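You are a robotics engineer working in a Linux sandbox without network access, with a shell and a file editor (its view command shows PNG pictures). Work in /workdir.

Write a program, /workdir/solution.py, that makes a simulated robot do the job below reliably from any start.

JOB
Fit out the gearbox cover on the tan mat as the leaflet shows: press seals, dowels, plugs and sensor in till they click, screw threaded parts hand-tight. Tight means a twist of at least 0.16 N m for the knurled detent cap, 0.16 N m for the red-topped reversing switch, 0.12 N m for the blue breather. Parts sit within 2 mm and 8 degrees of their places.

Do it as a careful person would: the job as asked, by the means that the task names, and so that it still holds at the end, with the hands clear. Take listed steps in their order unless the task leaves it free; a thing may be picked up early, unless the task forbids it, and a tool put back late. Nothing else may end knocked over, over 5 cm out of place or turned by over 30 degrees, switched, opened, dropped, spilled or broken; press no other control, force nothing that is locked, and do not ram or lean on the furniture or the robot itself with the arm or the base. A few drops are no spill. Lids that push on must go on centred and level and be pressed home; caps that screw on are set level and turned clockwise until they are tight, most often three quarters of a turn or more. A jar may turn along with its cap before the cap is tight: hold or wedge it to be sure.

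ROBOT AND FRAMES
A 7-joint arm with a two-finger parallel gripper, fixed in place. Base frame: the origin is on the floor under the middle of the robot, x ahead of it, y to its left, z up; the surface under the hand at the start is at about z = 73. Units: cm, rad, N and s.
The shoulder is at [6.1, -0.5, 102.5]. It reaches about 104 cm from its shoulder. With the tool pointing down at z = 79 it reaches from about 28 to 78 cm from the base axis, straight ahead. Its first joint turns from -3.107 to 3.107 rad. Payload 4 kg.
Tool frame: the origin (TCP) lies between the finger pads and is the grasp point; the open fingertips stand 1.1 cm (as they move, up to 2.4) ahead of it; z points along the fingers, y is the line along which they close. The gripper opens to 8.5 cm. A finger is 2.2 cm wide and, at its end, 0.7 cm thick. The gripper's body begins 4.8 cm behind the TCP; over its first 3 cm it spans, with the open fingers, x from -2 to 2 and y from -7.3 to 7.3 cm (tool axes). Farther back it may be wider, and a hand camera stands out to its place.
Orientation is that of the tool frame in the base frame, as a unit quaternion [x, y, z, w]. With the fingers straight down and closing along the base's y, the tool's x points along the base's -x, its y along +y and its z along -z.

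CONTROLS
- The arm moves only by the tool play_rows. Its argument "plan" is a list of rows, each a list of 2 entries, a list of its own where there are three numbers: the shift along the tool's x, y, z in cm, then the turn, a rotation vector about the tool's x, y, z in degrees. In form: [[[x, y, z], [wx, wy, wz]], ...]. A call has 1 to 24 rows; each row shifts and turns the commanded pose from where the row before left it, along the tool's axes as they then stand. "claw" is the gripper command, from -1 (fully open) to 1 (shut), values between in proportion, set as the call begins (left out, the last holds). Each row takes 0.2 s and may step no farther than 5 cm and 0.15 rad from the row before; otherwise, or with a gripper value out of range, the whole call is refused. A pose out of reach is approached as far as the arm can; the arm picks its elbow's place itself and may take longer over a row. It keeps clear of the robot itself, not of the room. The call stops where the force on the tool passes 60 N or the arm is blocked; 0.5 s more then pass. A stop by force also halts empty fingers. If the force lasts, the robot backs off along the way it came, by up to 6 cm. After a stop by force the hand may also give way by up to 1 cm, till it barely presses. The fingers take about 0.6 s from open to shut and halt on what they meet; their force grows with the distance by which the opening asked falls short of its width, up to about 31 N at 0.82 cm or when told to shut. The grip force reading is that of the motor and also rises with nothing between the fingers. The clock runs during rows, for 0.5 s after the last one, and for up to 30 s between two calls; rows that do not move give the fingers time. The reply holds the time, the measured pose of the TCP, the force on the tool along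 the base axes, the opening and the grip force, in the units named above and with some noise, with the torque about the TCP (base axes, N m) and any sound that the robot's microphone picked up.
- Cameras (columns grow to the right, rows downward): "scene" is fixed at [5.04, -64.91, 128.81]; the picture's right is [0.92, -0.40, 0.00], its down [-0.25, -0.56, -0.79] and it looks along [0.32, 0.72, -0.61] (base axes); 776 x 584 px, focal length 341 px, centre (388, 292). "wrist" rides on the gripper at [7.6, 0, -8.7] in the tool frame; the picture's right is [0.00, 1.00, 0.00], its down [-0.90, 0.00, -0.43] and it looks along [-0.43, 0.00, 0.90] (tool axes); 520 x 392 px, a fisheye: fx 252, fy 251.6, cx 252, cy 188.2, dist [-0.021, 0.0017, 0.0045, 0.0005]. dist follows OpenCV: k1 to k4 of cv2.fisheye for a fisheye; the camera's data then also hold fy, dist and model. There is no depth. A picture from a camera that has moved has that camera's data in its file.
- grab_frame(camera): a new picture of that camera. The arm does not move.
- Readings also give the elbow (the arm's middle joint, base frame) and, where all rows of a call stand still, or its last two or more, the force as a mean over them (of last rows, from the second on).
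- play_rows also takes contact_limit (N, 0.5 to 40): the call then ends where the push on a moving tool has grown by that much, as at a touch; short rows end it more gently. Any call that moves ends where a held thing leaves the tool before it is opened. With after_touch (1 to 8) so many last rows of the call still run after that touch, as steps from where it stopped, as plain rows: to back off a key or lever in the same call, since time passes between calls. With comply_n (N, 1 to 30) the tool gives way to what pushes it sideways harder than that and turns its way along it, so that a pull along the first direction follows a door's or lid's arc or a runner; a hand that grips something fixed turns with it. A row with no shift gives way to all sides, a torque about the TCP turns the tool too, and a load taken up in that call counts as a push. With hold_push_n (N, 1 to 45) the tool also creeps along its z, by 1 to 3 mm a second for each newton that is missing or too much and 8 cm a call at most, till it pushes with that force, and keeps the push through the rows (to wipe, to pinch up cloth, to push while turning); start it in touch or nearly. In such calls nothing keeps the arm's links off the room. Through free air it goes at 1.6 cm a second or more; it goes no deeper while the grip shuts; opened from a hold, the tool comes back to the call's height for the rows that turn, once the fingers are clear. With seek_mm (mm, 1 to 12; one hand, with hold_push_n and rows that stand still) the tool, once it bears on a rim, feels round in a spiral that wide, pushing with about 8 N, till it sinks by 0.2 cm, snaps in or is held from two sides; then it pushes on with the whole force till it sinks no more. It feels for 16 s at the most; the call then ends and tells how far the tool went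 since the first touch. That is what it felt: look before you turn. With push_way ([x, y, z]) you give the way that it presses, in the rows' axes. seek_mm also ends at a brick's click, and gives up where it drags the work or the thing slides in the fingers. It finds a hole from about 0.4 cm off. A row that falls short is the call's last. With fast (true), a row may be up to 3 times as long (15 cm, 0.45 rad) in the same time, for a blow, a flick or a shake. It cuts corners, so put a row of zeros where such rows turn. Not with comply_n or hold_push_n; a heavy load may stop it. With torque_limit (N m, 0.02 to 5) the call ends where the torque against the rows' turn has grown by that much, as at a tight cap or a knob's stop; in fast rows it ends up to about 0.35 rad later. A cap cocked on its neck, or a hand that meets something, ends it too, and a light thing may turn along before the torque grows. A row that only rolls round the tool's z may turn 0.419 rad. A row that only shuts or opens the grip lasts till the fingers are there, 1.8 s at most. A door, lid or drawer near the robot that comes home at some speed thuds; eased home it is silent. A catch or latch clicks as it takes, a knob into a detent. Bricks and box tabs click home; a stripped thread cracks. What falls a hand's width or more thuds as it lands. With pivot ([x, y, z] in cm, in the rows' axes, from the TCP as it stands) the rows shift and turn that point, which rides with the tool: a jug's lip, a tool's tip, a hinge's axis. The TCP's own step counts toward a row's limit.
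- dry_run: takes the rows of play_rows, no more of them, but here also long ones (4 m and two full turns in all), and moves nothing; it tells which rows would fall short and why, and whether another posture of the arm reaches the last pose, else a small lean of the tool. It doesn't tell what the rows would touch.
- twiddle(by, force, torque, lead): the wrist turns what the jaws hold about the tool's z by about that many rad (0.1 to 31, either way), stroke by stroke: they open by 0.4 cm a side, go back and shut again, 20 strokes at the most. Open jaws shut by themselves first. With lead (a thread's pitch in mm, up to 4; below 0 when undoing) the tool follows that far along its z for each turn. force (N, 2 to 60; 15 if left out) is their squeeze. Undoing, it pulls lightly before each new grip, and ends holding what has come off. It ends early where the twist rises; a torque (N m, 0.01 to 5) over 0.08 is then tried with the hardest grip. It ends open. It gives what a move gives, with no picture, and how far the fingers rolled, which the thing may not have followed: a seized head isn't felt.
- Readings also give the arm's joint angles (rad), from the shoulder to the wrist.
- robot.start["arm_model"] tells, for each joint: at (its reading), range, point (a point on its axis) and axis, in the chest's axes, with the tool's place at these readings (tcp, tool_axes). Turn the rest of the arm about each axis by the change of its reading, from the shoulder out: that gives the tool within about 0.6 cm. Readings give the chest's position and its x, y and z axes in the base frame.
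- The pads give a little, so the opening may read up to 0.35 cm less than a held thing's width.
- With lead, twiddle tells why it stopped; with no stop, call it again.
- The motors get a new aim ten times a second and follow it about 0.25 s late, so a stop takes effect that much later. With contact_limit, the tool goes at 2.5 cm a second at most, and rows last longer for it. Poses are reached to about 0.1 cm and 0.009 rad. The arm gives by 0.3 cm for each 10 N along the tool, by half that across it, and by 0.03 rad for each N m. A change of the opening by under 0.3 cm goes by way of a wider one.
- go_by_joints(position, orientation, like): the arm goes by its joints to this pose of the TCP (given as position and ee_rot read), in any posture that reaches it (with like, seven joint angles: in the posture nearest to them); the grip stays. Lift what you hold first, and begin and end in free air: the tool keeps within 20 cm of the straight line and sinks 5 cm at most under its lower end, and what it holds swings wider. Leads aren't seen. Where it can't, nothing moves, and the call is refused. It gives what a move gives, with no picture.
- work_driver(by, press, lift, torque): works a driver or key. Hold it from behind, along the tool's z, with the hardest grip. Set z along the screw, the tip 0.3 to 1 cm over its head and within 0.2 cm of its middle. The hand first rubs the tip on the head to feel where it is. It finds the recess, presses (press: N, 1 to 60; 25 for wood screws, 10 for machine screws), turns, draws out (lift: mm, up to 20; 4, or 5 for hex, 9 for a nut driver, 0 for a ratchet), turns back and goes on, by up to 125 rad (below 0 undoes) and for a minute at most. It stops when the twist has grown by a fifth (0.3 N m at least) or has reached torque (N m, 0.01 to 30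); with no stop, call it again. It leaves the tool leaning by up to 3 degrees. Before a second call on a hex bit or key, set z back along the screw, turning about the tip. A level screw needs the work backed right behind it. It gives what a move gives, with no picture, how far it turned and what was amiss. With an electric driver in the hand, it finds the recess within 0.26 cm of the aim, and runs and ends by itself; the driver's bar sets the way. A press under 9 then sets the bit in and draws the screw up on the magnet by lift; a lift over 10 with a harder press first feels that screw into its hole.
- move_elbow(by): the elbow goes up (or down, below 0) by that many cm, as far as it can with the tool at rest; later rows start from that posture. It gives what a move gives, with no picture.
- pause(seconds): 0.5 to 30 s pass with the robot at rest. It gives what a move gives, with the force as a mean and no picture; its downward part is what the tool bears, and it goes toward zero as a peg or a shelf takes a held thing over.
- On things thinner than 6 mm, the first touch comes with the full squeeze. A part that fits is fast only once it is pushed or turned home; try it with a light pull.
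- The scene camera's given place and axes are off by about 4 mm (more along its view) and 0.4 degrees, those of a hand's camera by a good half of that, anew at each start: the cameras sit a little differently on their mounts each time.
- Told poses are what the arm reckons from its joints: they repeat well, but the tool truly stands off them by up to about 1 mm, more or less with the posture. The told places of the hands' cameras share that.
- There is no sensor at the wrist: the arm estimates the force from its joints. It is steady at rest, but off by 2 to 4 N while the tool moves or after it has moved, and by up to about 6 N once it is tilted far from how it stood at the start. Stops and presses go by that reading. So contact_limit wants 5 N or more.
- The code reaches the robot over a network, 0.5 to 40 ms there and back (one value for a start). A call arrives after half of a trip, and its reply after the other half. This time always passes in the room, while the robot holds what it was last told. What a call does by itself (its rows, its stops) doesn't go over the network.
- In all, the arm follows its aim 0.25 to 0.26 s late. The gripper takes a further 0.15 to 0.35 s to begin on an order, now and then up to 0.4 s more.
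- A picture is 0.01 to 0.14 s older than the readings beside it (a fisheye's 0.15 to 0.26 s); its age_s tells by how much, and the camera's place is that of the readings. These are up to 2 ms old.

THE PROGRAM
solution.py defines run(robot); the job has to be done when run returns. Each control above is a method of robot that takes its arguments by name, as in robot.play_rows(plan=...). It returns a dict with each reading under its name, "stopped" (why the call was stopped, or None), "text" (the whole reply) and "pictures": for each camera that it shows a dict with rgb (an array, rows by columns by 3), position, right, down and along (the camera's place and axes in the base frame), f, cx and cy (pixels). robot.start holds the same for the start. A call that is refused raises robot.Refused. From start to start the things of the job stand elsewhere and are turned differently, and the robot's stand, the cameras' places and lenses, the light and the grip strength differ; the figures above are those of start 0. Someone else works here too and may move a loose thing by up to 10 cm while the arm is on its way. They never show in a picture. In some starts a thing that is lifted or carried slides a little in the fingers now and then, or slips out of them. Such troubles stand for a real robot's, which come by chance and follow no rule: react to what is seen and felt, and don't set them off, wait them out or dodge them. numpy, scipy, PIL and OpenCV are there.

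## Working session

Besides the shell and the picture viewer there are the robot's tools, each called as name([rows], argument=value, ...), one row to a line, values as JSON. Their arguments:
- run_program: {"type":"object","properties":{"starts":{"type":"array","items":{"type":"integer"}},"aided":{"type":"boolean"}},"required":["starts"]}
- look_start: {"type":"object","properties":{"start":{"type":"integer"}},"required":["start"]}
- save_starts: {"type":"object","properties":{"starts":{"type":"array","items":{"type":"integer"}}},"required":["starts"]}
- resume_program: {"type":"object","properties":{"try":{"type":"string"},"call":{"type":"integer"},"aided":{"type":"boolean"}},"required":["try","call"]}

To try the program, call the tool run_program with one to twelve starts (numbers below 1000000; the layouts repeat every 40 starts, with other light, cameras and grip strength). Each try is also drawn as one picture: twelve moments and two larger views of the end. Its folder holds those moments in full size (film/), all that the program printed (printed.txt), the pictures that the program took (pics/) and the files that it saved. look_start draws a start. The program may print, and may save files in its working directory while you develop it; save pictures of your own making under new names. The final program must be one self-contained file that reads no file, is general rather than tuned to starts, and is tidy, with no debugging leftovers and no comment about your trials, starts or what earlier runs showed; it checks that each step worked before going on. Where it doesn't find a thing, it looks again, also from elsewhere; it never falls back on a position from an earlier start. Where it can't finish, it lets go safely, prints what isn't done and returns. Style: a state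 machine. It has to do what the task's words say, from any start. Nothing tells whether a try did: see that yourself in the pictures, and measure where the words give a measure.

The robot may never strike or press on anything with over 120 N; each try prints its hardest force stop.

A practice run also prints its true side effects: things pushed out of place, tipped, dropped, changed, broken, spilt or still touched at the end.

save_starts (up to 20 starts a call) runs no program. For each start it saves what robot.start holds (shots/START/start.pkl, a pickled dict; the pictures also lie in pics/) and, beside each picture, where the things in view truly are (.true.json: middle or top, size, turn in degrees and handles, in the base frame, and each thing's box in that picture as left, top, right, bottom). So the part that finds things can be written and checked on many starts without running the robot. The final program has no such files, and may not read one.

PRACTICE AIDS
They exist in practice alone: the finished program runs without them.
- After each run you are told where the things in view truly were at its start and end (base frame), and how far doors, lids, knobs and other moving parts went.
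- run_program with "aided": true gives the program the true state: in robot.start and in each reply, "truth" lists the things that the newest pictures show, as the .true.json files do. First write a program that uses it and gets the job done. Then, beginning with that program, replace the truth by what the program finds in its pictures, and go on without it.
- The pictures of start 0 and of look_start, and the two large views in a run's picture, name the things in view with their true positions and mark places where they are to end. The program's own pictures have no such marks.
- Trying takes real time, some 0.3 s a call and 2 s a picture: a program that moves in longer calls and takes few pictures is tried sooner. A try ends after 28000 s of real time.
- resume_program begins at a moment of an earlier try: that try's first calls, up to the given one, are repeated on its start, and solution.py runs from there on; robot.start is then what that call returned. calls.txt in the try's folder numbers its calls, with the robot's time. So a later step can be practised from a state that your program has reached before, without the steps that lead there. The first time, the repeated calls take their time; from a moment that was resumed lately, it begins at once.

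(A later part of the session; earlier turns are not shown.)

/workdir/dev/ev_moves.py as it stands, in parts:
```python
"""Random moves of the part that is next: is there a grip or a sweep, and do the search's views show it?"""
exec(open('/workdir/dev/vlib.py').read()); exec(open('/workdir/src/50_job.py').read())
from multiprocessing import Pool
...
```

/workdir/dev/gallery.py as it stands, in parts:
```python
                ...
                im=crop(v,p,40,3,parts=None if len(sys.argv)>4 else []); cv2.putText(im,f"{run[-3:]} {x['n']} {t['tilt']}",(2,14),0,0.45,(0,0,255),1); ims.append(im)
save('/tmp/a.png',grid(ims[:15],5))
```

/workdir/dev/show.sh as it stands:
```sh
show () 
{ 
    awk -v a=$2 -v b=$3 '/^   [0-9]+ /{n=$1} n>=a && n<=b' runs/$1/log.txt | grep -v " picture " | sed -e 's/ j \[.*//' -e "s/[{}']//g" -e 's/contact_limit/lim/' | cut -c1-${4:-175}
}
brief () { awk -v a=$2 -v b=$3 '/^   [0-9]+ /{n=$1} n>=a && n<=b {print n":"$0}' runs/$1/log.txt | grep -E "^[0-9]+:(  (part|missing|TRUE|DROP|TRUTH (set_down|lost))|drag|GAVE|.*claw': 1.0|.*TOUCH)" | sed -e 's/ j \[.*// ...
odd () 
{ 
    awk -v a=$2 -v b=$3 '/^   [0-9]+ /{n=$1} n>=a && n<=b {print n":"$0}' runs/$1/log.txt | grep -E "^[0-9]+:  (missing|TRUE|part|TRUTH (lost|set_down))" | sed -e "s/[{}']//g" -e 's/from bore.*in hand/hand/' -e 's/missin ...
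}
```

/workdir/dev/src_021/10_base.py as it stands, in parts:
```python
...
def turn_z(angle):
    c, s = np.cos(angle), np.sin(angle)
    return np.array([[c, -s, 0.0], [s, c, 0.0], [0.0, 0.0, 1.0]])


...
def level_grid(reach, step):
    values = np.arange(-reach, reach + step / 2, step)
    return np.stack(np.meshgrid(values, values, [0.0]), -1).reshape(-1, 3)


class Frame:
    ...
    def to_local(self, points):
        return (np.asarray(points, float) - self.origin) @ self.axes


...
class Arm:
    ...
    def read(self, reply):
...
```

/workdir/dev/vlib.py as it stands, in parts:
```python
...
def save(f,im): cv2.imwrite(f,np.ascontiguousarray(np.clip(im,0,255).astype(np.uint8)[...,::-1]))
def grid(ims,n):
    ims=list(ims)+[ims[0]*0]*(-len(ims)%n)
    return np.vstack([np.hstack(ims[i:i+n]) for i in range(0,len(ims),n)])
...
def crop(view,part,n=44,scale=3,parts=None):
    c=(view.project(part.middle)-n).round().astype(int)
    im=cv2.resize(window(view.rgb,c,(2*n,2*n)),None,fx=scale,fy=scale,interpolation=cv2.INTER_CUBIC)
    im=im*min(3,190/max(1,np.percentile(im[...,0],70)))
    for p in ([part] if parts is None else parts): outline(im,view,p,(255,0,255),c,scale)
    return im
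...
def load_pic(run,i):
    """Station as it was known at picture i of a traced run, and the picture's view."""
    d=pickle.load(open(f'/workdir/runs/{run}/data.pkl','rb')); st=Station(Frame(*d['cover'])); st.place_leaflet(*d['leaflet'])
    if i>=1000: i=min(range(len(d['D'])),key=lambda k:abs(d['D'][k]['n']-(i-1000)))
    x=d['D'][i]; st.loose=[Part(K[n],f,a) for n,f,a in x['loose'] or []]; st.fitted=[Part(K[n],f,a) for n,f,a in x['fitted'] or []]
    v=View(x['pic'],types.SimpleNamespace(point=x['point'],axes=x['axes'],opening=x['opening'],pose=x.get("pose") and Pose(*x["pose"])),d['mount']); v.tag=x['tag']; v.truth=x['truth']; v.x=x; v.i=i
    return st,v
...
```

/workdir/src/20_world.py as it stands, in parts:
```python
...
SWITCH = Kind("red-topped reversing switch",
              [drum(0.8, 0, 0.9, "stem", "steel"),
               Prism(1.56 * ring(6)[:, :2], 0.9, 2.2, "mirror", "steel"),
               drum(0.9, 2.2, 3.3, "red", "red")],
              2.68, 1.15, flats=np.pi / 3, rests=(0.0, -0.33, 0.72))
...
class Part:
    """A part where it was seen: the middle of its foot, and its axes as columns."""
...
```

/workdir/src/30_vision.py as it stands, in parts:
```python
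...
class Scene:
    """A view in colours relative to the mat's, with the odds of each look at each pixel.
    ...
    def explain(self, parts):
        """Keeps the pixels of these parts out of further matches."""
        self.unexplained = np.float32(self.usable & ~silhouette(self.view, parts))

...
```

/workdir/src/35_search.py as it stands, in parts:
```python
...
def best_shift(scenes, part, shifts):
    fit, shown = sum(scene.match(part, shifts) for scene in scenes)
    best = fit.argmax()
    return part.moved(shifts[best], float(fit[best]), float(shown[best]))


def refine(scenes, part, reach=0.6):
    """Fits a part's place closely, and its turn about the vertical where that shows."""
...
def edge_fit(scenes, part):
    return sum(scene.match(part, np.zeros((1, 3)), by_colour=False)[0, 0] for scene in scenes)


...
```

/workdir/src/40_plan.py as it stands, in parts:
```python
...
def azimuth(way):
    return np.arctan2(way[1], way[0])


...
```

```bash
cd /workdir; . dev/show.sh; show 023_start230 232 300 170 | head -120
```

```text
   232 t566 1  p[51.75, 23.66, 87.17] f[1, -4, 1] w0.84 g0.0 
done blue breather/vent sw 0 tilt -0
next_step blue breather/vent sw 0 tilt -0
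choose red-topped reversing switch/switch sw 0 tilt -0
approach red-topped reversing switch/switch sw 0 tilt -0
   233 t571 12 claw: -0.16 p[57.49, 19.44, 82.45] f[0, -2, 2] w4.91 g0.1 
pick red-topped reversing switch/switch sw -63 tilt 0
  part [57.48 19.4  73.  ] axis [0. 0. 1.] q 1.43 grip cost 3.55 w 2.68 open 4.9 tilt -12
   235 t578 2 claw: -0.16 p[58.3, 18.83, 80.54] f[0, -3, 0] w4.91 g0.0 
   236 t578 1  p[57.96, 18.98, 78.77] f[0, -2, 1] w4.91 g0.1 
   237 t580 5 lim: 10 p[57.62, 19.23, 76.5] f[2, -2, 2] w4.91 g0.0 
   238 t581 1  p[57.69, 19.31, 76.64] f[1, -2, 0] w4.91 g0.0 
   239 t581 1  p[57.5, 19.3, 76.59] f[2, -1, 0] w4.91 g0.0 
   240 t582 1  p[57.72, 19.28, 76.64] f[-1, -1, 2] w4.91 g0.0 
   241 t584 3 claw: 1.0 p[57.75, 19.28, 76.72] f[-1, -1, 1] w3.05 g36.5 
   242 t585 3 claw: -0.16 p[57.75, 19.29, 76.67] f[0, -2, 1] w5.0 g0.1 
   243 t586 2  p[58.12, 18.99, 78.64] f[-1, -4, -2] w5.0 g0.1 
   244 t587 2  p[58.4, 18.79, 80.58] f[-1, -5, -2] w5.0 g0.1 
search red-topped reversing switch/switch sw -57 tilt -12
   245 t589 6 claw: -1.0 p[55.31, 23.48, 84.85] f[1, -4, 2] w8.53 g0.0 
   247 t593 18 claw: -1.0 p[55.66, 11.97, 84.92] f[3, -4, 1] w8.53 g0.1 
   249 t598 21 claw: -1.0 p[45.03, 28.71, 85.84] f[3, -4, 2] w8.53 g0.1 
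   251 t601 6 claw: -1.0 p[33.95, 37.59, 85.85] f[1, -3, 1] w8.53 g0.1 
   253 t604 13 claw: -1.0 p[38.19, 24.92, 91.95] f[0, -4, 0] w8.53 g0.0 
   255 t608 16 claw: -1.0 p[42.18, 29.98, 85.91] f[-1, -4, 1] w8.53 g0.1 
   257 t611 6 claw: -1.0 p[50.64, 19.12, 85.95] f[0, -3, 1] w8.53 g0.1 
  missing [] odd []
choose red-topped reversing switch/switch sw 93 tilt 12
   259 t633 6  p[39.0, 25.68, 104.1] f[0, -5, 1] w8.48 g0.1 
   260 t637 go_by_joints  p[38.92, 25.75, 103.99] f[0, -2, 1] w8.53 g0.1 
approach red-topped reversing switch/switch sw -0 tilt 0
   261 t641 17 claw: -0.16 p[57.53, 19.48, 82.56] f[0, -3, 2] w5.0 g0.1 
pick red-topped reversing switch/switch sw 119 tilt -1
  part [57.56 19.45 73.  ] axis [0. 0. 1.] q 1.45 grip cost 2.65 w 2.68 open 4.9 tilt 0
   263 t645 1 claw: -0.16 p[57.61, 19.39, 80.55] f[0, -3, 1] w5.0 g0.1 
   264 t646 1  p[57.53, 19.45, 78.7] f[0, -3, 2] w5.0 g0.1 
   265 t648 5 lim: 10 p[57.54, 19.43, 76.46] f[1, -4, 4] w5.0 g0.0 
   266 t649 3 claw: 1.0 p[57.54, 19.43, 76.49] f[2, -4, 3] w3.08 g36.6 
   267 t651 3 claw: -0.16 p[57.54, 19.43, 76.49] f[1, -4, 3] w4.97 g0.1 
   268 t652 2  p[57.53, 19.44, 78.47] f[1, -4, 0] w4.97 g0.1 
   269 t653 2  p[57.6, 19.41, 80.49] f[0, -4, -1] w4.97 g0.1 
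search red-topped reversing switch/switch sw 119 tilt 0
   270 t658 24 claw: -1.0 p[54.54, 23.91, 84.78] f[1, -4, 2] w8.53 g0.1 
   271 t659 3 claw: -1.0 p[54.42, 24.08, 84.92] f[2, -3, 1] w8.53 g0.1 
   273 t664 18 claw: -1.0 p[55.0, 12.55, 84.89] f[1, -3, 0] w8.53 g0.0 
   275 t669 21 claw: -1.0 p[44.89, 28.67, 85.94] f[2, -3, 2] w8.53 g0.1 
   277 t671 6 claw: -1.0 p[34.06, 37.64, 85.93] f[1, -6, 0] w8.53 g0.0 
   279 t675 13 claw: -1.0 p[38.17, 24.84, 91.86] f[2, 0, -1] w8.53 g0.0 
   281 t679 16 claw: -1.0 p[42.19, 29.96, 85.94] f[1, -4, -1] w8.53 g0.0 
   283 t681 6 claw: -1.0 p[50.71, 19.1, 85.97] f[1, -2, -1] w8.53 g0.0 
  missing [] odd []
choose red-topped reversing switch/switch sw 93 tilt 12
approach red-topped reversing switch/switch sw 93 tilt 12
   285 t704 6 claw: -0.16 p[59.2, 18.13, 82.27] f[-2, -4, 0] w4.91 g0.0 
pick red-topped reversing switch/switch sw 121 tilt 18
  part [57.62 19.46 73.  ] axis [0. 0. 1.] q 1.71 grip cost 3.48 w 2.68 open 4.9 tilt 18
   287 t709 1 claw: -0.16 p[58.76, 18.45, 80.52] f[0, -4, 0] w4.91 g0.0 
   288 t710 1  p[58.36, 18.89, 78.6] f[3, -5, 2] w4.91 g0.0 
   289 t711 5 lim: 10 p[57.85, 19.26, 76.69] f[1, -3, 1] w4.91 g0.1 
   290 t713 3 claw: 1.0 p[57.86, 19.26, 76.7] f[1, -3, 2] w3.08 g36.2 
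   291 t714 3 claw: -0.16 p[57.86, 19.26, 76.7] f[1, -3, 2] w4.91 g0.0 
   292 t715 2  p[58.29, 18.8, 78.64] f[-1, -3, -2] w4.91 g0.0 
   293 t716 2  p[58.82, 18.44, 80.55] f[-1, -2, -1] w4.91 g0.1 
search red-topped reversing switch/switch sw 120 tilt 18
   294 t722 24 claw: -1.0 p[56.0, 22.78, 84.67] f[1, -3, 1] w8.53 g0.2 
   295 t723 4 claw: -1.0 p[55.75, 23.23, 84.92] f[2, -2, 1] w8.53 g0.0 
   297 t725 6  p[38.91, 25.81, 104.02] f[0, -3, 0] w8.53 g0.1 
   298 t728 go_by_joints  p[38.94, 25.71, 104.02] f[2, -3, -1] w8.53 g0.0 
   299 t731 9 claw: -1.0 p[56.03, 11.6, 84.96] f[-1, -2, 0] w8.53 g0.1 
```

```bash
cd /workdir; cat src/30_vision.py src/35_search.py
```

```text
# ---------------------------------------------------------------- seeing parts

# Each surface's colour against the mat's, as three clouds. A cloud is its share, then the
# mean and the spread of lightness, redness and blueness.
COLOURS = {
    "mat": ((0.62, 0.10, 0.00, 0.00, 0.05, 0.02, 0.02),
            (0.35, 0.10, 0.00, 0.00, 0.05, 0.02, 0.02),
            (0.03, -0.13, 0.00, 0.00, 0.10, 0.02, 0.02)),
    "bench": ((0.66, 0.30, -0.02, 0.22, 0.06, 0.02, 0.02),
              (0.19, 0.15, -0.01, 0.08, 0.05, 0.02, 0.03),
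              (0.15, 0.22, -0.01, 0.14, 0.06, 0.02, 0.03)),
    "other mat": ((0.60, -0.07, -0.30, 0.06, 0.06, 0.02, 0.02),
                  (0.32, -0.07, -0.27, 0.06, 0.08, 0.04, 0.02),
                  (0.08, -0.25, -0.28, 0.05, 0.12, 0.03, 0.02)),
    "beyond": ((0.44, -0.14, -0.01, 0.25, 0.14, 0.02, 0.03),
               (0.29, -0.07, -0.29, 0.06, 0.06, 0.02, 0.02),
               (0.27, -0.68, -0.01, 0.12, 0.36, 0.02, 0.07)),
    "fixture": ((0.49, 0.44, -0.03, 0.22, 0.22, 0.02, 0.03),
                (0.39, -0.16, -0.01, 0.07, 0.25, 0.02, 0.12),
                (0.12, -0.14, -0.08, -0.39, 0.19, 0.03, 0.10)),
    "steel": ((0.59, -0.03, -0.01, 0.12, 0.20, 0.02, 0.07),
              (0.23, 0.50, -0.03, 0.19, 0.23, 0.03, 0.04),
              (0.18, -0.36, 0.13, 0.13, 0.20, 0.11, 0.04)),
    "mirror": ((0.74, -0.12, 0.00, 0.00, 0.13, 0.02, 0.04),
               (0.18, 0.03, -0.01, 0.11, 0.14, 0.02, 0.05),
               (0.08, 0.37, -0.03, 0.18, 0.17, 0.04, 0.04)),
    "stem": ((0.45, 0.00, 0.00, 0.04, 0.11, 0.02, 0.06),
             (0.30, 0.23, -0.02, 0.19, 0.24, 0.02, 0.04),
             (0.25, -0.30, 0.00, 0.11, 0.15, 0.02, 0.07)),
    "cage": ((0.63, -0.19, -0.02, 0.13, 0.34, 0.02, 0.08),
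             (0.26, -0.14, -0.04, -0.10, 0.32, 0.02, 0.08),
             (0.11, 0.49, -0.08, 0.01, 0.14, 0.04, 0.13)),
    "black": ((0.63, -0.50, -0.01, 0.01, 0.33, 0.02, 0.05),
              (0.25, -0.41, -0.01, 0.16, 0.21, 0.02, 0.03),
              (0.12, -1.12, -0.02, 0.08, 0.18, 0.03, 0.04)),
    "grey": ((0.50, 0.50, -0.02, 0.23, 0.13, 0.02, 0.02),
             (0.29, 0.04, -0.01, 0.18, 0.25, 0.02, 0.03),
             (0.21, -0.23, 0.00, 0.11, 0.34, 0.02, 0.05)),
    "brown": ((0.64, -0.21, 0.28, 0.06, 0.16, 0.03, 0.02),
              (0.19, -0.19, 0.09, 0.03, 0.18, 0.07, 0.04),
              (0.17, -0.79, 0.22, -0.01, 0.17, 0.06, 0.03)),
    "green": ((0.37, -0.33, -0.20, -0.07, 0.34, 0.10, 0.06),
              (0.37, -0.56, -0.49, -0.22, 0.26, 0.07, 0.04),
              (0.26, -0.54, -0.66, -0.32, 0.21, 0.06, 0.04)),
    "knurl": ((0.68, -0.37, 0.02, -0.28, 0.10, 0.02, 0.07),
              (0.27, -0.14, 0.01, -0.07, 0.11, 0.02, 0.06),
              (0.05, 0.00, -0.05, -0.18, 0.12, 0.03, 0.06)),
    "brass": ((0.70, -0.12, -0.05, -0.22, 0.21, 0.03, 0.06),
              (0.17, 0.42, -0.15, -0.13, 0.13, 0.04, 0.08),
              (0.12, 0.52, -0.07, 0.19, 0.09, 0.03, 0.07)),
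    "blue": ((0.45, -0.08, 0.07, 0.78, 0.10, 0.02, 0.07),
             (0.42, -0.14, 0.07, 0.48, 0.29, 0.02, 0.12),
             (0.13, -0.07, 0.02, 0.14, 0.19, 0.02, 0.09)),
    "red": ((0.41, -0.02, 0.25, 0.11, 0.30, 0.15, 0.05),
            (0.39, -0.11, 0.67, 0.09, 0.11, 0.08, 0.03),
            (0.20, -0.47, 0.56, 0.05, 0.14, 0.12, 0.03)),
    "yellow": ((0.45, 0.14, -0.11, -0.34, 0.10, 0.04, 0.10),
               (0.30, -0.19, -0.03, -0.17, 0.22, 0.03, 0.11),
               (0.26, -0.26, -0.09, -0.46, 0.17, 0.03, 0.09)),
    "cup": ((0.57, 0.01, -0.11, -0.45, 0.15, 0.02, 0.06),
            (0.22, 0.15, -0.09, -0.26, 0.10, 0.05, 0.06),
            (0.21, -0.50, -0.10, -0.58, 0.17, 0.03, 0.09)),
}
LYING_LOOKS = {"knurl": "brass"}
TELLING = ("brown", "green", "blue", "red")
EDGE_WEIGHT = 20.0
ANY_COLOUR = 2.5
DOUBT = 1.0
CHANGE = 1.0
GLARE = np.float32([0.6, np.inf, np.inf])
SAME_COLOUR = np.float32([0.1, 0.03, 0.04])


def window(image, corner, size):
    """A piece of an image, zero beyond its border."""
    return cv2.warpAffine(image, np.float32([[1, 0, -corner[0]], [0, 1, -corner[1]]]), tuple(size),
                          flags=cv2.INTER_NEAREST)


def paint(canvas, view, part, corner=0, scale=1):
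    """Draws a part, far prisms first, each face with a value of its own; gives the values' looks."""
    def fill(points, look):
        looks.append(look)
        pixels = ((view.project(points) - corner + 0.5) * scale - 0.5) * 16
        cv2.fillConvexPoly(canvas, cv2.convexHull(pixels.round().astype(np.int32)), len(looks) - 1, shift=4)

    looks = ["hole"]
    level = (view.eye - part.foot) @ part.axes[:, 2]
    for prism in sorted(part.kind.stack, key=lambda p: -abs((p.low + p.high) / 2 - level)):
        wall = LYING_LOOKS.get(prism.wall, prism.wall) if abs(part.axes[2, 2]) < 0.7 else prism.wall
        fill(np.vstack([part.place(prism.outline, z) for z in (prism.low, prism.high)]), wall)
        if not prism.low < level < prism.high:
            z, marks = (prism.high, prism.above) if level > prism.low else (prism.low, prism.below)
            if prism.face != prism.wall:
                fill(part.place(prism.outline, z), prism.face)
            for radius, look in marks:
                fill(part.place(radius * CIRCLE, z), look)
    return looks


def silhouette(view, parts):
    """The pixels that the parts cover, and those next to them."""
    canvas = np.zeros(view.grey.shape, np.uint8)
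    for part in parts:
        paint(canvas, view, part)
    return cv2.dilate(canvas, np.ones((5, 5), np.uint8)) > 0


def edges(layers, soften):
    """The layers' edges as vectors at twice their angle, so that the sign of a step doesn't count."""
    slopes = [cv2.Sobel(layer, -1, 1, 0, scale=0.125) + 1j * cv2.Sobel(layer, -1, 0, 1, scale=0.125)
              for layer in layers]
    doubled = sum(slope * slope for slope in slopes)
    doubled = doubled / (np.sqrt(abs(doubled)) + 1e-6) / (np.sqrt(abs(doubled)) * soften + 1)
    return np.dstack([doubled.real, doubled.imag]).astype(np.float32)


class Scene:
    """A view in colours relative to the mat's, with the odds of each look at each pixel.

    The cover and the rack are left out, unless there is an earlier view from the same place to
    compare with; so are foreign things, and fitted parts but for those that it shows too.
    """

    def __init__(self, view, station, earlier=None, shown=()):
        self.view, self.known = view, {}
        rows, columns = view.grey.shape
        pixels = np.stack(np.meshgrid(np.arange(columns), np.arange(rows)), -1)
        table = view.on_level(pixels, TABLE)
        local = station.cover.to_local(table)
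        covered = silhouette(view, station.bosses + list(shown))
        for solid in station.fixtures:
            covered |= solid.hides(view.eye, table, 0.2)
        left_out = station.foreign + [part for part in station.fitted if part not in shown]
        free = (view.free > 0) & ~silhouette(view, left_out)
        self.uncovered = free & ~covered
        self.usable = free & ~station.leaflet.hides(view.eye, table, 0.3)
        self.open = self.uncovered & self.usable
        self.colours = self.relative(self.uncovered & inside(local, *MAT, 0.5))
        grounds = {"mat": inside(local, *MAT, -0.3), "other mat": inside(local, *OTHER_MAT, -0.4),
                   "bench": inside(local, *BENCH, -0.4) & ~inside(local, *MAT, 0.3) & ~inside(local, *OTHER_MAT, 0.5),
                   "beyond": ~inside(local, *BENCH, 0.4)}
        grounds = {"fixture": covered, **{name: where & ~covered for name, where in grounds.items()}}
        self.ground = np.max([np.where(where, self.likelihood(name), 0) for name, where in grounds.items()], 0)
        light, red, blue = np.moveaxis(self.colours, 2, 0)
        self.edges = edges([light, 2 * red, 2 * blue], 5.0)
        self.changed = np.zeros((rows, columns), bool)
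        if earlier:
            pixels = earlier.project(view.on_level(pixels, CASTING[2] + 0.4))
            bare = covered & self.usable & earlier.sees(pixels)
            self.compare(sample(Scene(earlier, station).colours, pixels), bare)
        self.ground = np.maximum(self.ground, ANY_COLOUR)
        self.edges *= self.open[..., None]
        self.explain([])

    def compare(self, before, bare):
        """Takes the colours that these pixels had before as their ground."""
        near = np.ones((3, 3), np.uint8)
        off = np.maximum(cv2.erode(before, near) - self.colours, self.colours - cv2.dilate(before, near))
        off = np.square(np.maximum(off, 0) / SAME_COLOUR).sum(-1)
        self.ground = np.where(bare, -np.log(SAME_COLOUR.prod() * (1 + off / 7) ** 5), self.ground)
        self.edges[bare & (cv2.dilate(off, near) < 3)] = 0
        self.open = self.open | bare
        self.changed = bare & (cv2.morphologyEx(off, cv2.MORPH_CLOSE, np.ones((5, 5), np.uint8)) > 8)

    def relative(self, on_mat):
        """Lightness, redness and blueness against the mat nearby."""
        rgb = cv2.GaussianBlur(self.view.rgb, (0, 0), 0.6) + 1
        hue = np.log(rgb[..., [0, 2]] / rgb[..., [1]])
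        tan = on_mat & (hue[..., 0] > 0.06) & (hue[..., 1] < -0.15)
        tan = tan if tan.any() else on_mat | True
        weight = np.float32(on_mat & (np.linalg.norm(hue - np.median(hue[tan], 0), axis=2) < 0.11))
        mat = ((cv2.GaussianBlur(rgb * weight[..., None], (0, 0), 14) + 1e-3 * np.median(rgb[tan], 0))
               / (cv2.GaussianBlur(weight, (0, 0), 14) + 1e-3)[..., None])
        red, green, blue = np.moveaxis(rgb / mat, 2, 0)
        light = (red + green + blue) / 3
        return np.stack([np.log(light + 0.1), (red - green + (blue - green) / 3) / (light + 0.2),
                         (blue - green) / (light + 0.2)], -1)

    def likelihood(self, name):
        total, colours = 0, np.minimum(self.colours, GLARE)
        for cloud in np.float32(COLOURS[name]):
            off = np.square((colours - cloud[1:4]) / cloud[4:]).sum(-1)
            total = total + cloud[0] / cloud[4:].prod() * (1 + off / 7) ** -5
        return np.log(total + 1e-2)

    def odds(self, look):
        """Log odds of a look against the ground; before a fixture only a telling colour counts."""
        if look not in self.known:
            odds = np.clip(self.likelihood(look) - self.ground, -3, 3) - DOUBT
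            odds = np.where(self.changed, np.maximum(odds, CHANGE), odds)
            self.known[look] = np.float32(np.where(self.open, odds, np.maximum(odds, 0) * (look in TELLING)))
        return self.known[look]

    def explain(self, parts):
        """Keeps the pixels of these parts out of further matches."""
        self.unexplained = np.float32(self.usable & ~silhouette(self.view, parts))

    def oddities(self, kinds):
        """The unexplained pixels that look like one of these kinds."""
        looks = set().union(*(kind.looks for kind in kinds)) - {"hole"}
        return np.float32(np.max([self.odds(look) for look in looks], 0) > 1) * self.unexplained

    def shows(self, point, steepness=0.6):
        ray, (column, row) = point - self.view.eye, self.view.project(point)
        return -ray[2] > steepness * np.linalg.norm(ray) and -20 < column < 540 and -20 < row < 330

    def shows_well(self, part):
        clear = sample(self.unexplained * self.open, self.view.project(part.corners)).mean()
        return self.shows(part.middle, 0.7) and clear > 0.7 and np.linalg.norm(part.middle - self.view.eye) < 36

    def match(self, part, shifts, by_colour=True):
        """For the part at each of the shifts: how well it fits, and the pixels that it would show."""
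        view = self.view
        pixels = view.project(part.corners)
        corner = np.floor(pixels.min(0)).astype(int) - 2
        size = np.ceil(pixels.max(0)).astype(int) + 3 - corner
        canvas = np.zeros(3 * size[::-1], np.uint8)
        looks = paint(canvas, view, part, corner, 3)
        layers = {value: cv2.resize(np.float32(canvas == value), tuple(size), interpolation=cv2.INTER_AREA)
                  for value in np.flatnonzero(np.bincount(canvas.ravel()))}
        moves = view.project(part.middle + shifts) - view.project(part.middle)
        low = np.floor(moves.min(0)).astype(int) - 2
        span = np.ceil(moves.max(0)).astype(int) + 2 - low

        unexplained = window(self.unexplained, corner + low, size + span)

        def correlate(image, layer):
            piece = (window(image, corner + low, size + span).T * unexplained.T).T
            return cv2.matchTemplate(piece, layer, cv2.TM_CCORR)

        fit = EDGE_WEIGHT * correlate(self.edges, edges(layers.values(), 0.0))
        fit += sum(correlate(self.odds(looks[value]), layer) for value, layer in layers.items()
                   if by_colour and looks[value] != "hole")
        shown = correlate(self.open.view(np.uint8), 1 - layers[0])
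        return sample(np.dstack([fit, shown]), moves - low, cv2.INTER_CUBIC).T


def find_leaflet(scenes, cover):
    """The front middle and turn of the leaflet's white stand, in the cover's frame."""
    front, side = np.arange(-20.0, 21, 2), np.arange(0.5, 16, 1.0)
    half = np.full(len(side), LEAFLET_HALF)
    edge = np.vstack([np.c_[0 * front, front], np.c_[side, half], np.c_[side, -half]])
    inward = np.repeat([[0.5, 0], [0, -0.5], [0, 0.5]], [len(front), len(side), len(side)], 0)
    places = box_points((8, 17), (-12, 12), (TABLE, TABLE), 0.25)[::2]
    best = (0.0, None)
    for angle in np.radians(np.arange(-7, 7.5, 1.0)):
        total = 0
        for scene in scenes:
            whiteness = np.where(scene.uncovered, np.clip(scene.colours[..., 2] / 0.15, 0, 1), np.nan)
            sides = [np.c_[edge + way * inward, 0 * edge[:, 0]] @ turn_z(angle).T for way in (1, -1)]
            inner, outer = (sample(whiteness, scene.view.project(cover.to_base(places[:, None] + s))) for s in sides)
            total = total + np.nansum(inner - outer, 1)
        best = max(best, (total.max(), (*places[total.argmax(), :2], angle)), key=lambda option: option[0])
    return best[1] if best[0] > 15 else None


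def resting(kind, point, axes):
    """A part with these axes that rests on the level of the point, its middle above it."""
    part = Part(kind, np.zeros(3), axes)
    return part.moved(point - at_height(part.middle, part.floor))


def pointing(azimuth, slope, roll):
    return Rotation.from_euler("ZYZ", [azimuth, np.pi / 2 - slope, roll]).as_matrix()


def stances(kind, upright):
    """The axes with which a part can rest on the mat: standing, or else lying and on its head."""
    if upright:
        return [turn_z(a) for a in np.radians(np.arange(0, {SENSOR: 360, SWITCH: 60}.get(kind, 1), 30))]
    rolls = (-np.pi / 2, np.pi / 2, np.pi) if kind is SENSOR else (np.pi / 6,)
    turns = np.radians(np.arange(0, 180 if kind.reversible else 360, 22.5))
    lying = [pointing(turn, slope, roll) for turn in turns for slope in kind.rests for roll in rolls]
    topsy = not kind.reversible and kind not in (PLUNGER, SENSOR)
    return lying + [axes @ np.diag([1, -1, -1]) for axes in stances(kind, True) if topsy]


def attitudes(kind):
    """Axes in all directions, for a part that has fallen onto something."""
    rolls = np.arange(6) * np.pi / 3 if kind is SENSOR else [0.0]
    slopes = np.radians(np.arange(0 if kind.reversible else -90, 91, 22.5))
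    return [pointing(turn, slope, roll) for slope in slopes for roll in rolls
            for turn in np.linspace(0, 2 * np.pi, int(14 * np.cos(slope)) + 1, endpoint=False)]


def best_shift(scenes, part, shifts):
    fit, shown = sum(scene.match(part, shifts) for scene in scenes)
    best = fit.argmax()
    return part.moved(shifts[best], float(fit[best]), float(shown[best]))


def refine(scenes, part, reach=0.6):
    """Fits a part's place closely, and its turn about the vertical where that shows."""
    part = best_shift(scenes, part, level_grid(reach, 0.1))
    if part.kind.flats or abs(part.axes[2, 2]) < 0.95:
        for step in np.radians([16, 8, 4, 2]):
            turned = [part.turned(angle, part.middle) for angle in (-step, 0, step)]
            part = max((best_shift(scenes, p, level_grid(0.4, 0.05)) for p in turned), key=lambda p: p.score)
    return best_shift(scenes, part, level_grid(0.16, 0.02))


def best_stance(scenes, kind, place, upright, reach):
    """The best match of a kind round a place, or None where no picture shows it."""
    near = [scene for scene in scenes if scene.shows(place)]
    shifts = level_grid(reach, 0.16)
    tries = [best_shift(near, resting(kind, place, axes), shifts) for axes in stances(kind, upright) if near]
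    return max(tries, key=lambda part: part.score, default=None)


def edge_fit(scenes, part):
    return sum(scene.match(part, np.zeros((1, 3)), by_colour=False)[0, 0] for scene in scenes)


def right_way(scenes, part):
    """The part or the same turned over, where its ends differ in edges that only close pictures show."""
    slope = abs(part.axes[2, 2])
    if not part.kind.turnover or (len(part.kind.stack) > 1 and slope < 0.8):
        return part
    ends = sorted((part, refine(scenes, part.flipped(), 0.3)), key=lambda end: -end.axes[2, 2])
    close = [scene for scene in scenes if np.linalg.norm(scene.view.eye - part.middle) < 25]
    up, down = (edge_fit(close, end) for end in ends)
    end = ends[int(down > up * part.kind.turnover ** slope)]
    return end.moved(0.0, max(end.score, part.score), end.shown)


def identify(scenes, part):
    """Tells whether a part stands, lies or is on its head, and fits it closely."""
    def merit(fit):
        return (fit.score + 3 * edge_fit(near, fit)) * (1.05 if fit.standing else 1)

    kind, place = part.kind, at_height(part.middle, part.floor)
    near = [scene for scene in scenes if scene.shows(place)]
    if not near:
        return part
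    tries = [best_shift(near, resting(kind, place, axes), level_grid(1.6, 0.16))
             for axes in stances(kind, True) + stances(kind, False)]
    by_slope = {round(fit.axes[2, 2], 2): fit for fit in sorted(tries, key=lambda fit: fit.score)}
    return right_way(near, max((refine(near, fit) for fit in by_slope.values()), key=merit))


def convincing(part):
    if part is None:
        return False
    return part.score > (max(100, 0.6 * part.shown) if part.on_mat else max(500, 0.8 * part.shown))


def still_there(part):
    return part.score > -0.5 * part.shown


def seems_to_lie(scene, part):
    """Whether a part that is taken to stand fits a close picture clearly better in another stance."""
    other = part.standing and best_stance([scene], part.kind, at_height(part.middle, TABLE), False, 1.6)
    return bool(other) and other.score - part.score > 0.15 * max(part.shown, other.shown)


def tumbled(scenes, kind, middle):
    """The best match of a kind near a point, at any height and in any attitude."""
    def cube(reach):
        return box_points(*[(-reach, reach)] * 3, reach / 5)

    def around(middle, axes):
        return Part(kind, middle - axes[:, 2] * kind.length / 2, axes)

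    near = [scene for scene in scenes if scene.shows(middle)]
    if len(near) < 2:
        return None
    fits = sorted((best_shift(near, around(middle, axes), cube(1.5)) for axes in attitudes(kind)),
                  key=lambda fit: fit.score)[-3:]
    for step in np.radians([12, 12, 6, 3]):
        spins = Rotation.from_rotvec(step * np.vstack([np.zeros(3), np.eye(3), -np.eye(3)])).as_matrix()
        fits = [max((best_shift(near, around(fit.middle, spin @ fit.axes), cube(0.4)) for spin in spins),
                    key=lambda fit: fit.score) for fit in fits]
    fit = max(fits, key=lambda fit: fit.score)
    if fit.floor < TABLE + 0.4:
        fit = refine(near, resting(kind, at_height(fit.middle, TABLE), fit.axes))
    return right_way(near, fit)


def odd_points(scenes, station, kind):
    """The points on and round the cover at which most pictures show something like a kind."""
    points = station.cover.to_base(box_points((-13, 14), (-26, 20), (TABLE + 0.7, 80), 0.5))
    oddness = sum(sample(cv2.GaussianBlur(scene.oddities([kind]), (0, 0), 6), scene.view.project(points))
                  for scene in scenes)
    for _ in range(3):
        point = points[oddness.argmax()]
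        if oddness.max() > 0.5:
            yield point
        oddness[np.linalg.norm((points - point)[:, :2], axis=1) < 3] = 0


def find_fallen(scenes, station, kind, expected=()):
    """Finds one part of a kind: on the mat, or where it has fallen onto or against something."""
    found = find_parts(scenes, station, [kind])
    for scene in scenes:
        scene.explain(station.loose)
    found = found or [identify(scenes, part) for part in expected]
    points = [part.middle for part in found] + list(odd_points(scenes, station, kind))
    options = found + [tumbled(scenes, kind, point) for point in points]
    options = [part for part in options if convincing(part) and station.can_hold(part)]
    return max(options, key=lambda part: part.score * (1.15 if part in found else 1), default=None)


def bench_map(scenes, station, masks):
    """A grid of points over the bench, and how far the pictures' masks cover each of them."""
    x, y = np.meshgrid(np.arange(*BENCH[0], 0.25), np.arange(*BENCH[1], 0.25))
    points = station.cover.to_base(np.stack([x, y, 0 * x + TABLE + 1], -1))
    covered = np.zeros(x.shape, np.float32)
    for scene, mask in zip(scenes, masks):
        rays = points - scene.view.eye
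        steep = -rays[..., 2] > 0.6 * np.linalg.norm(rays, axis=-1)
        seen = sample(mask, scene.view.project(points)) * steep
        covered = np.maximum(covered, cv2.GaussianBlur(np.float32(seen), (0, 0), 2))
    return points, covered


def odd_places(scenes, station, kinds):
    """Places on the bench where something unexplained shows."""
    points, oddness = bench_map(scenes, station, [scene.oddities(kinds) for scene in scenes])
    places = []
    while oddness.max() > 0.45 and len(places) < 60:
        row, column = np.unravel_index(oddness.argmax(), oddness.shape)
        places.append(at_height(points[row, column], TABLE))
        cv2.circle(oddness, (int(column), int(row)), 11, 0, -1)
    return places


def find_foreign(scenes, station):
    """What stands on the other mat and is none of the parts, as round posts."""
    for scene in scenes:
        scene.explain(station.loose)
    masks = [scene.unexplained * scene.open * (scene.ground < ANY_COLOUR + 1) for scene in scenes]
    points, oddness = bench_map(scenes, station, masks)
    count, blobs = cv2.connectedComponents(np.uint8((oddness > 0.6) & (station.unknown.gap(points) < -0.5)))
    circles = (cv2.minEnclosingCircle(np.float32(points[blobs == blob][:, :2])) for blob in range(1, count))
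    return [Part(Kind("foreign thing", [drum(radius, 0, 3.0, "steel", "steel")]), at_height(middle, TABLE))
            for middle, radius in circles if radius > 0.6]


def find_parts(scenes, station, wanted):
    """Finds the wanted kinds, the clearest first, in what the known parts leave unexplained."""
    wanted, found = list(wanted), []

    def propose(kind, place, upright):
        part = best_stance(scenes, kind, place, upright, 2.9)
        if convincing(part) and station.can_hold(part):
            pool.append((part, place, upright, len(found)))

    for upright in (True, False):
        for scene in scenes:
            scene.explain(station.loose + found)
        pool = []
        for place in odd_places(scenes, station, wanted) if wanted else []:
            for kind in dict.fromkeys(wanted):
                propose(kind, place, upright)
        while pool and wanted:
            pool.sort(key=lambda entry: entry[0].score - 0.5 * entry[0].shown)
            part, place, upright, age = pool.pop()
            if part.kind not in wanted:
                continue
            if all(np.linalg.norm(other.middle - part.middle) > 7 for other in found[age:]):
                part = identify(scenes, part)
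                if not station.can_hold(part):
                    continue
                found.append(part)
                wanted.remove(part.kind)
                for scene in scenes:
                    scene.explain(station.loose + found)
            propose(part.kind, place, upright)
    return found
```

```bash
cd /workdir; . dev/show.sh; show 023_start230 300 500 170 | grep -E "^  part|claw: 1.0|^pick|^carry|^set_down|missing" | head -60
```

```text
  missing [] odd []
pick red-topped reversing switch/switch sw -62 tilt 15
  part [57.62 19.62 73.  ] axis [0. 0. 1.] q 1.26 grip cost 2.90 w 2.68 open 4.9 tilt 6
   331 t812 3 claw: 1.0 p[57.41, 19.7, 76.57] f[0, -3, 1] w3.08 g37.1 
  missing [] odd []
pick red-topped reversing switch/switch sw 123 tilt 38
  part [57.69 19.52 73.  ] axis [0. 0. 1.] q 1.34 grip cost 4.47 w 2.68 open 4.9 tilt 38
   355 t873 3 claw: 1.0 p[58.47, 18.9, 76.51] f[-3, -4, 0] w3.08 g37.0 
  missing [] odd []
pick red-topped reversing switch/switch sw 100 tilt 15
  part [57.74 19.58 73.  ] axis [0. 0. 1.] q 1.51 grip cost 4.75 w 2.68 open 4.1 tilt 22
   382 t942 3 claw: 1.0 p[57.98, 19.25, 76.67] f[2, -4, -1] w3.08 g36.5 
  missing [] odd []
pick red-topped reversing switch/switch sw -80 tilt -12
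  part [57.72 19.67 73.  ] axis [0. 0. 1.] q 1.32 grip cost 4.43 w 2.68 open 4.1 tilt -12
   420 t1036 3 claw: 1.0 p[57.87, 19.49, 76.64] f[2, -2, 0] w3.08 g36.5 
  missing [] odd []
pick red-topped reversing switch/switch sw 116 tilt -0
  part [57.73 19.65 73.  ] axis [0. 0. 1.] q 1.37 grip cost 4.92 w 2.68 open 4.9 tilt 0
   443 t1093 3 claw: 1.0 p[57.77, 19.65, 76.52] f[1, -5, 0] w3.08 g37.1 
  missing [] odd []
pick red-topped reversing switch/switch sw 141 tilt 26
  part [57.9  19.67 73.  ] axis [0. 0. 1.] q 1.41 grip cost 6.14 w 2.68 open 4.9 tilt -12
   469 t1162 3 claw: 1.0 p[58.08, 19.59, 76.64] f[0, -5, 1] w3.05 g37.2 
  missing [] odd []
```

```bash
cd /workdir; export OMP_NUM_THREADS=1; cat > /tmp/a.py <<'E'
exec(open('/workdir/dev/vlib.py').read())
ims=[]
for n in (234,262,286,442):
    st,v=load_pic('023_start230',1000+n)
    p=[p for p in st.loose if p.kind is SWITCH][0]
    s=Scene(v,st); s.explain([q for q in st.loose if q is not p])
    out=[]
    for a in range(0,60,10):
        q=best_shift([s],Part(SWITCH,p.foot,turn_z(np.radians(a))),level_grid(0.8,0.05)); out.append((a,round(q.score),round(float(edge_fit([s],q)))))
    r=refine([s],p,1.0)
    print(n,v.tag,out,np.degrees(azimuth(p.axes[:,0]))%60,np.degrees(azimuth(r.axes[:,0]))%60, st.cover.to_local(p.foot))
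    ims+= [crop(v,r,44,3,[]),crop(v,r,44,3)]
save('/tmp/a.png',grid(ims,4))
E
python /tmp/a.py; grep -i "switch" runs/023_start230/printed.txt | head -5
```

```text
234 approach [(0, 1413, 246), (10, 1356, 217), (20, 1358, 229), (30, 1445, 289), (40, 1600, 377), (50, 1550, 328)] 37.99999999999999 43.99999999999999 [  2.21805267 -16.85368973  73.        ]
262 approach [(0, 1519, 243), (10, 1515, 217), (20, 1547, 230), (30, 1627, 282), (40, 1712, 349), (50, 1621, 283)] 39.99999999999999 39.99999999999999 [  2.30906453 -16.84191707  73.        ]
286 approach [(0, 1979, 433), (10, 1921, 415), (20, 1935, 425), (30, 2075, 478), (40, 2208, 536), (50, 2112, 488)] 40.0 40.0 [  2.32048369 -16.84963344  73.        ]
442 approach [(0, 1442, 207), (10, 1453, 207), (20, 1514, 226), (30, 1605, 305), (40, 1655, 332), (50, 1558, 274)] 37.99999999999999 37.99999999999999 [  2.58926145 -16.89156809  73.        ]
```

View /tmp/a.png

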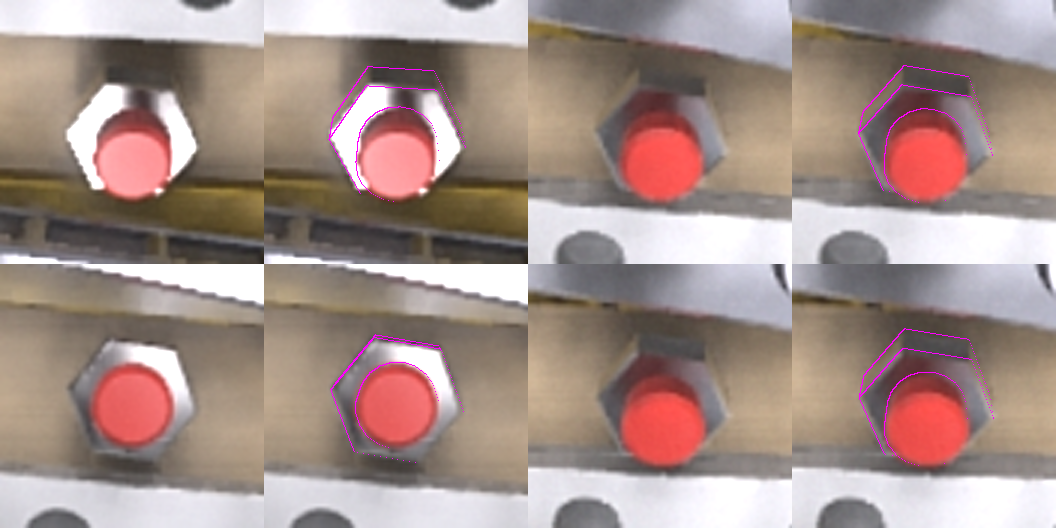

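```bash
cd /workdir; . dev/show.sh; show 023_start233 222 400 150 | grep -vE "claw: -1.0" | head -90; grep -l "GAVE UP" runs/0{16,17,18,20}_*/log.txt | while read f; do echo $f $(grep "GAVE UP" $f | sort | uniq -c); done
```

```text
   222 t374 1  p[64.99, 37.32, 86.22] f[-1, 1, 0] w0.0 g21.7 
done green detent spring/detent sw -0 tilt 0
next_step green detent spring/detent sw -0 tilt 0
choose knurled detent cap/detent sw -0 tilt 0
approach knurled detent cap/detent sw -0 tilt 0
   223 t377 10 claw: -0.08 p[48.08, 68.35, 81.81] f[-3, 1, -1] w4.56 g0.2 
pick knurled detent cap/detent sw 0 tilt 26
  part [49.83 71.16 73.  ] axis [-0. -0.  1.] q 1.51 grip cost 1.92 w 3.08 open 4.6 tilt 26
   225 t379 1 claw: -0.08 p[48.58, 69.27, 80.33] f[-3, 1, -1] w4.56 g0.1 
   226 t380 1  p[49.03, 69.78, 78.58] f[-3, 1, 0] w4.56 g0.1 
   227 t381 5 lim: 10 p[49.56, 70.66, 76.63] f[-3, -1, -1] w4.56 g0.0 
   228 t382 3 claw: 1.0 p[49.55, 70.65, 76.59] f[-2, -1, 0] w3.08 g27.5 
   229 t384 4  p[49.62, 70.67, 79.61] f[-1, 0, -3] w3.08 g0.1 
set_down knurled detent cap/detent sw 0 tilt 26
   230 t386 9  p[49.57, 70.6, 79.53] f[-2, 1, 0] w0.0 g20.3 stopped in row 1: the held thing left the tool; the commanded pose is now the measured one
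lost knurled detent cap/detent sw 0 tilt 26
   231 t387 5  p[49.58, 70.62, 79.57] f[-2, 1, -1] w0.0 g21.1 
   232 t388 1  p[49.59, 70.66, 82.59] f[-3, 0, -1] w0.0 g20.8 
search knurled detent cap/detent sw 0 tilt 26
  missing [] odd [(knurled dete, [45.3, 75.9, 74.4], [0.0, 0.0, -1.0], 2680, 2575)]
choose knurled detent cap/detent sw 91 tilt 12
inspect knurled detent cap/detent sw 91 tilt 12
  missing [] odd [(knurled dete, [45.3, 76.0, 74.4], [0.0, 0.0, -1.0], 3927, 2523)]
choose knurled detent cap/detent sw 30 tilt 18
approach knurled detent cap/detent sw 30 tilt 18
   251 t423 10 claw: -0.08 p[42.07, 69.81, 78.67] f[-3, 1, 0] w4.6 g0.1 
pick knurled detent cap/detent sw 0 tilt 60
  part [45.22 75.91 75.7 ] axis [ 0.  0. -1.] q -0.17 grip cost 7.93 w 3.08 open 4.6 tilt 60
   253 t424 1 claw: -0.08 p[42.86, 71.23, 77.77] f[-3, 1, -1] w4.6 g0.1 
   254 t425 1  p[43.55, 72.66, 76.78] f[-4, 0, 0] w4.6 g0.1 
   255 t427 5 lim: 10 p[44.36, 74.31, 75.62] f[-4, 0, 0] w4.6 g0.1 
   256 t427 1  p[44.46, 74.34, 75.74] f[-4, 0, -2] w4.6 g0.0 
   257 t429 3 claw: 1.0 p[44.44, 74.36, 75.77] f[-5, 1, -2] w3.08 g28.2 
   258 t431 4  p[44.56, 74.36, 78.81] f[-4, 2, -2] w3.08 g28.3 
set_down knurled detent cap/detent sw -0 tilt 60
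   259 t438 24  p[50.35, 28.0, 83.38] f[0, 0, 1] w3.08 g27.8 
   260 t440 6  p[51.33, 20.16, 78.38] f[0, 0, 2] w3.08 g27.5 
   261 t441 4 lim: 8 p[51.4, 20.22, 76.44] f[0, 1, 3] w3.08 g28.1 
   262 t443 3 claw: -0.01 p[51.4, 20.22, 76.46] f[1, 2, 4] w4.33 g0.3 
   263 t444 2  p[52.57, 19.75, 77.95] f[0, 1, 1] w4.33 g0.0 
   264 t444 2  p[53.9, 19.33, 79.39] f[1, 1, 2] w4.33 g0.0 
inspect knurled detent cap/detent sw -42 tilt -42
   267 t449 5  p[40.21, 23.95, 103.98] f[0, 0, -2] w8.5 g0.0 
   268 t452 go_by_joints  p[40.19, 24.0, 104.02] f[0, 1, 0] w8.5 g0.0 
  missing [] odd [(knurled dete, [49.7, 20.2, 74.5], [0.96, -0.28, -0.0], 3778, 2570)]
choose knurled detent cap/detent sw 64 tilt 12
approach knurled detent cap/detent sw 64 tilt 12
   271 t461 17 claw: -0.07 p[52.69, 19.29, 81.41] f[0, 1, 2] w4.52 g0.1 
pick knurled detent cap/detent sw -39 tilt -25
  part [48.38 20.6  74.52] axis [ 0.95 -0.32 -0.  ] q -0.40 grip cost 2.96 w 3.0432369998269166 open 4.5 tilt -25
   273 t462 1 claw: -0.07 p[51.84, 19.33, 79.51] f[0, 0, 2] w4.52 g0.0 
   274 t463 1  p[51.21, 19.83, 78.03] f[0, 0, 2] w4.52 g0.0 
   275 t465 5 lim: 10 p[50.19, 19.91, 75.98] f[1, 0, 2] w4.52 g0.0 
   276 t466 1  p[50.31, 20.0, 75.96] f[0, 0, 1] w4.52 g0.0 
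   277 t466 1  p[50.22, 19.99, 76.01] f[0, 1, 1] w4.52 g0.0 
   278 t468 3 claw: 1.0 p[50.25, 19.98, 76.04] f[0, 2, 1] w3.08 g28.1 
   279 t469 4  p[50.26, 19.96, 78.95] f[0, 0, 0] w3.08 g27.7 
set_down knurled detent cap/detent sw -43 tilt -25
   280 t474 13  p[54.36, 16.5, 77.65] f[-5, 2, -4] w3.08 g27.9 
   281 t475 4 lim: 8 p[54.51, 16.43, 75.76] f[-4, 2, -4] w3.08 g27.4 
   282 t477 8 lim: 5 p[54.41, 16.37, 75.04] f[-3, 3, -4] w3.08 g27.6 
   283 t479 3 claw: -0.01 p[54.41, 16.37, 75.04] f[-4, 3, -3] w4.29 g0.0 
   284 t480 2  p[52.67, 16.29, 75.88] f[-3, 2, -4] w4.29 g0.1 
   285 t481 2  p[50.77, 16.18, 76.68] f[-3, 3, -3] w4.29 g0.1 
inspect knurled detent cap/detent sw -17 tilt 65
   286 t486 10  p[40.31, 24.03, 104.14] f[-1, 0, 0] w4.29 g0.0 
   287 t500 go_by_joints  p[40.2, 24.04, 104.01] f[-2, 1, 0] w4.29 g0.1 
  missing [] odd [(knurled dete, [56.0, 16.5, 74.4], [0.0, 0.0, -1.0], 3957, 2399)]
choose knurled detent cap/detent sw 63 tilt 12
   292 t513 7  p[40.2, 23.94, 104.02] f[0, 0, 0] w8.5 g0.1 
   293 t516 go_by_joints  p[40.21, 24.06, 104.0] f[0, 0, 0] w8.5 g0.1 
approach knurled detent cap/detent sw 0 tilt -0
   294 t518 9 claw: -0.08 p[58.83, 17.39, 81.68] f[1, 1, 1] w4.6 g0.1 
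pick knurled detent cap/detent sw -0 tilt -25
  part [56.01 16.49 75.7 ] axis [ 0.  0. -1.] q 0.89 grip cost 7.36 w 3.08 open 4.6 tilt -25
   296 t521 1 claw: -0.08 p[58.1, 17.22, 79.88] f[1, 1, 1] w4.6 g0.0 
   297 t522 1  p[57.44, 17.01, 78.36] f[0, 2, 2] w4.6 g0.1 
   298 t524 5 lim: 10 p[56.47, 16.62, 76.29] f[1, 2, 2] w4.6 g0.0 
   299 t524 1  p[56.55, 16.64, 76.25] f[2, 1, 1] w4.6 g0.1 
   300 t526 3 claw: 1.0 p[56.54, 16.66, 76.23] f[2, 2, 1] w3.08 g28.5 
   301 t527 4  p[56.55, 16.7, 79.25] f[1, 0, 0] w3.08 g27.5 
set_down knurled detent cap/detent sw -0 tilt -25
   302 t534 16  p[53.08, 16.46, 78.51] f[-3, 2, -5] w3.08 g27.5 
   303 t536 5 lim: 8 p[53.23, 16.5, 76.7] f[-4, 3, -1] w3.08 g27.2 stopped in row 5: TOUCH
   304 t538 3 claw: -0.01 p[53.22, 16.49, 76.73] f[-4, 4, -1] w4.29 g0.0 
   305 t538 2  p[51.45, 17.34, 77.02] f[-3, 2, -3] w4.29 g0.1 
   306 t539 2  p[49.65, 18.24, 77.36] f[-3, 2, -4] w4.29 g0.0 
inspect knurled detent cap/detent sw -50 tilt 80
   307 t542 12  p[40.21, 23.81, 103.99] f[-1, 1, 0] w4.29 g0.1 
   308 t547 go_by_joints  p[40.17, 24.0, 103.99] f[-1, 1, 0] w4.29 g0.1 
runs/017_start53/log.txt 2 GAVE UP it took too many tries
runs/017_start58/log.txt 1 GAVE UP it took too many tries
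runs/018_start100/log.txt 1 GAVE UP it took too many tries 1 GAVE UP it was not found
runs/018_start101/log.txt 1 GAVE UP it took too many tries 1 GAVE UP it was not found 2 GAVE UP the part below it is not in
runs/018_start103/log.txt 2 GAVE UP it took too many tries
runs/018_start93/log.txt 1 GAVE UP it took too many tries 3 GAVE UP it was not found 2 GAVE UP the part below it is not in
runs/018_start98/log.txt 2 GAVE UP it took too many tries 1 GAVE UP it was not found
runs/020_start160/log.txt 1 GAVE UP it took too many tries
runs/020_start161/log.txt 2 GAVE UP the hand has no room to take it 2 GAVE UP the part below it is not in
runs/020_start162/log.txt 1 GAVE UP it took too many tries 1 GAVE UP it was not found
runs/020_start163/log.txt 3 GAVE UP the hand has no room to take it
runs/020_start165/log.txt 1 GAVE UP it was not found
runs/020_start167/log.txt 1 GAVE UP it was not found 2 GAVE UP the hand has no room to take it
runs/020_start172/log.txt 1 GAVE UP it was not found 2 GAVE UP the part below it is not in
runs/020_start177/log.txt 1 GAVE UP it took too many tries 1 GAVE UP it was not found
runs/020_start179/log.txt 1 GAVE UP it took too many triesgrep: runs/016_*/log.txt: No such file or directory
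```

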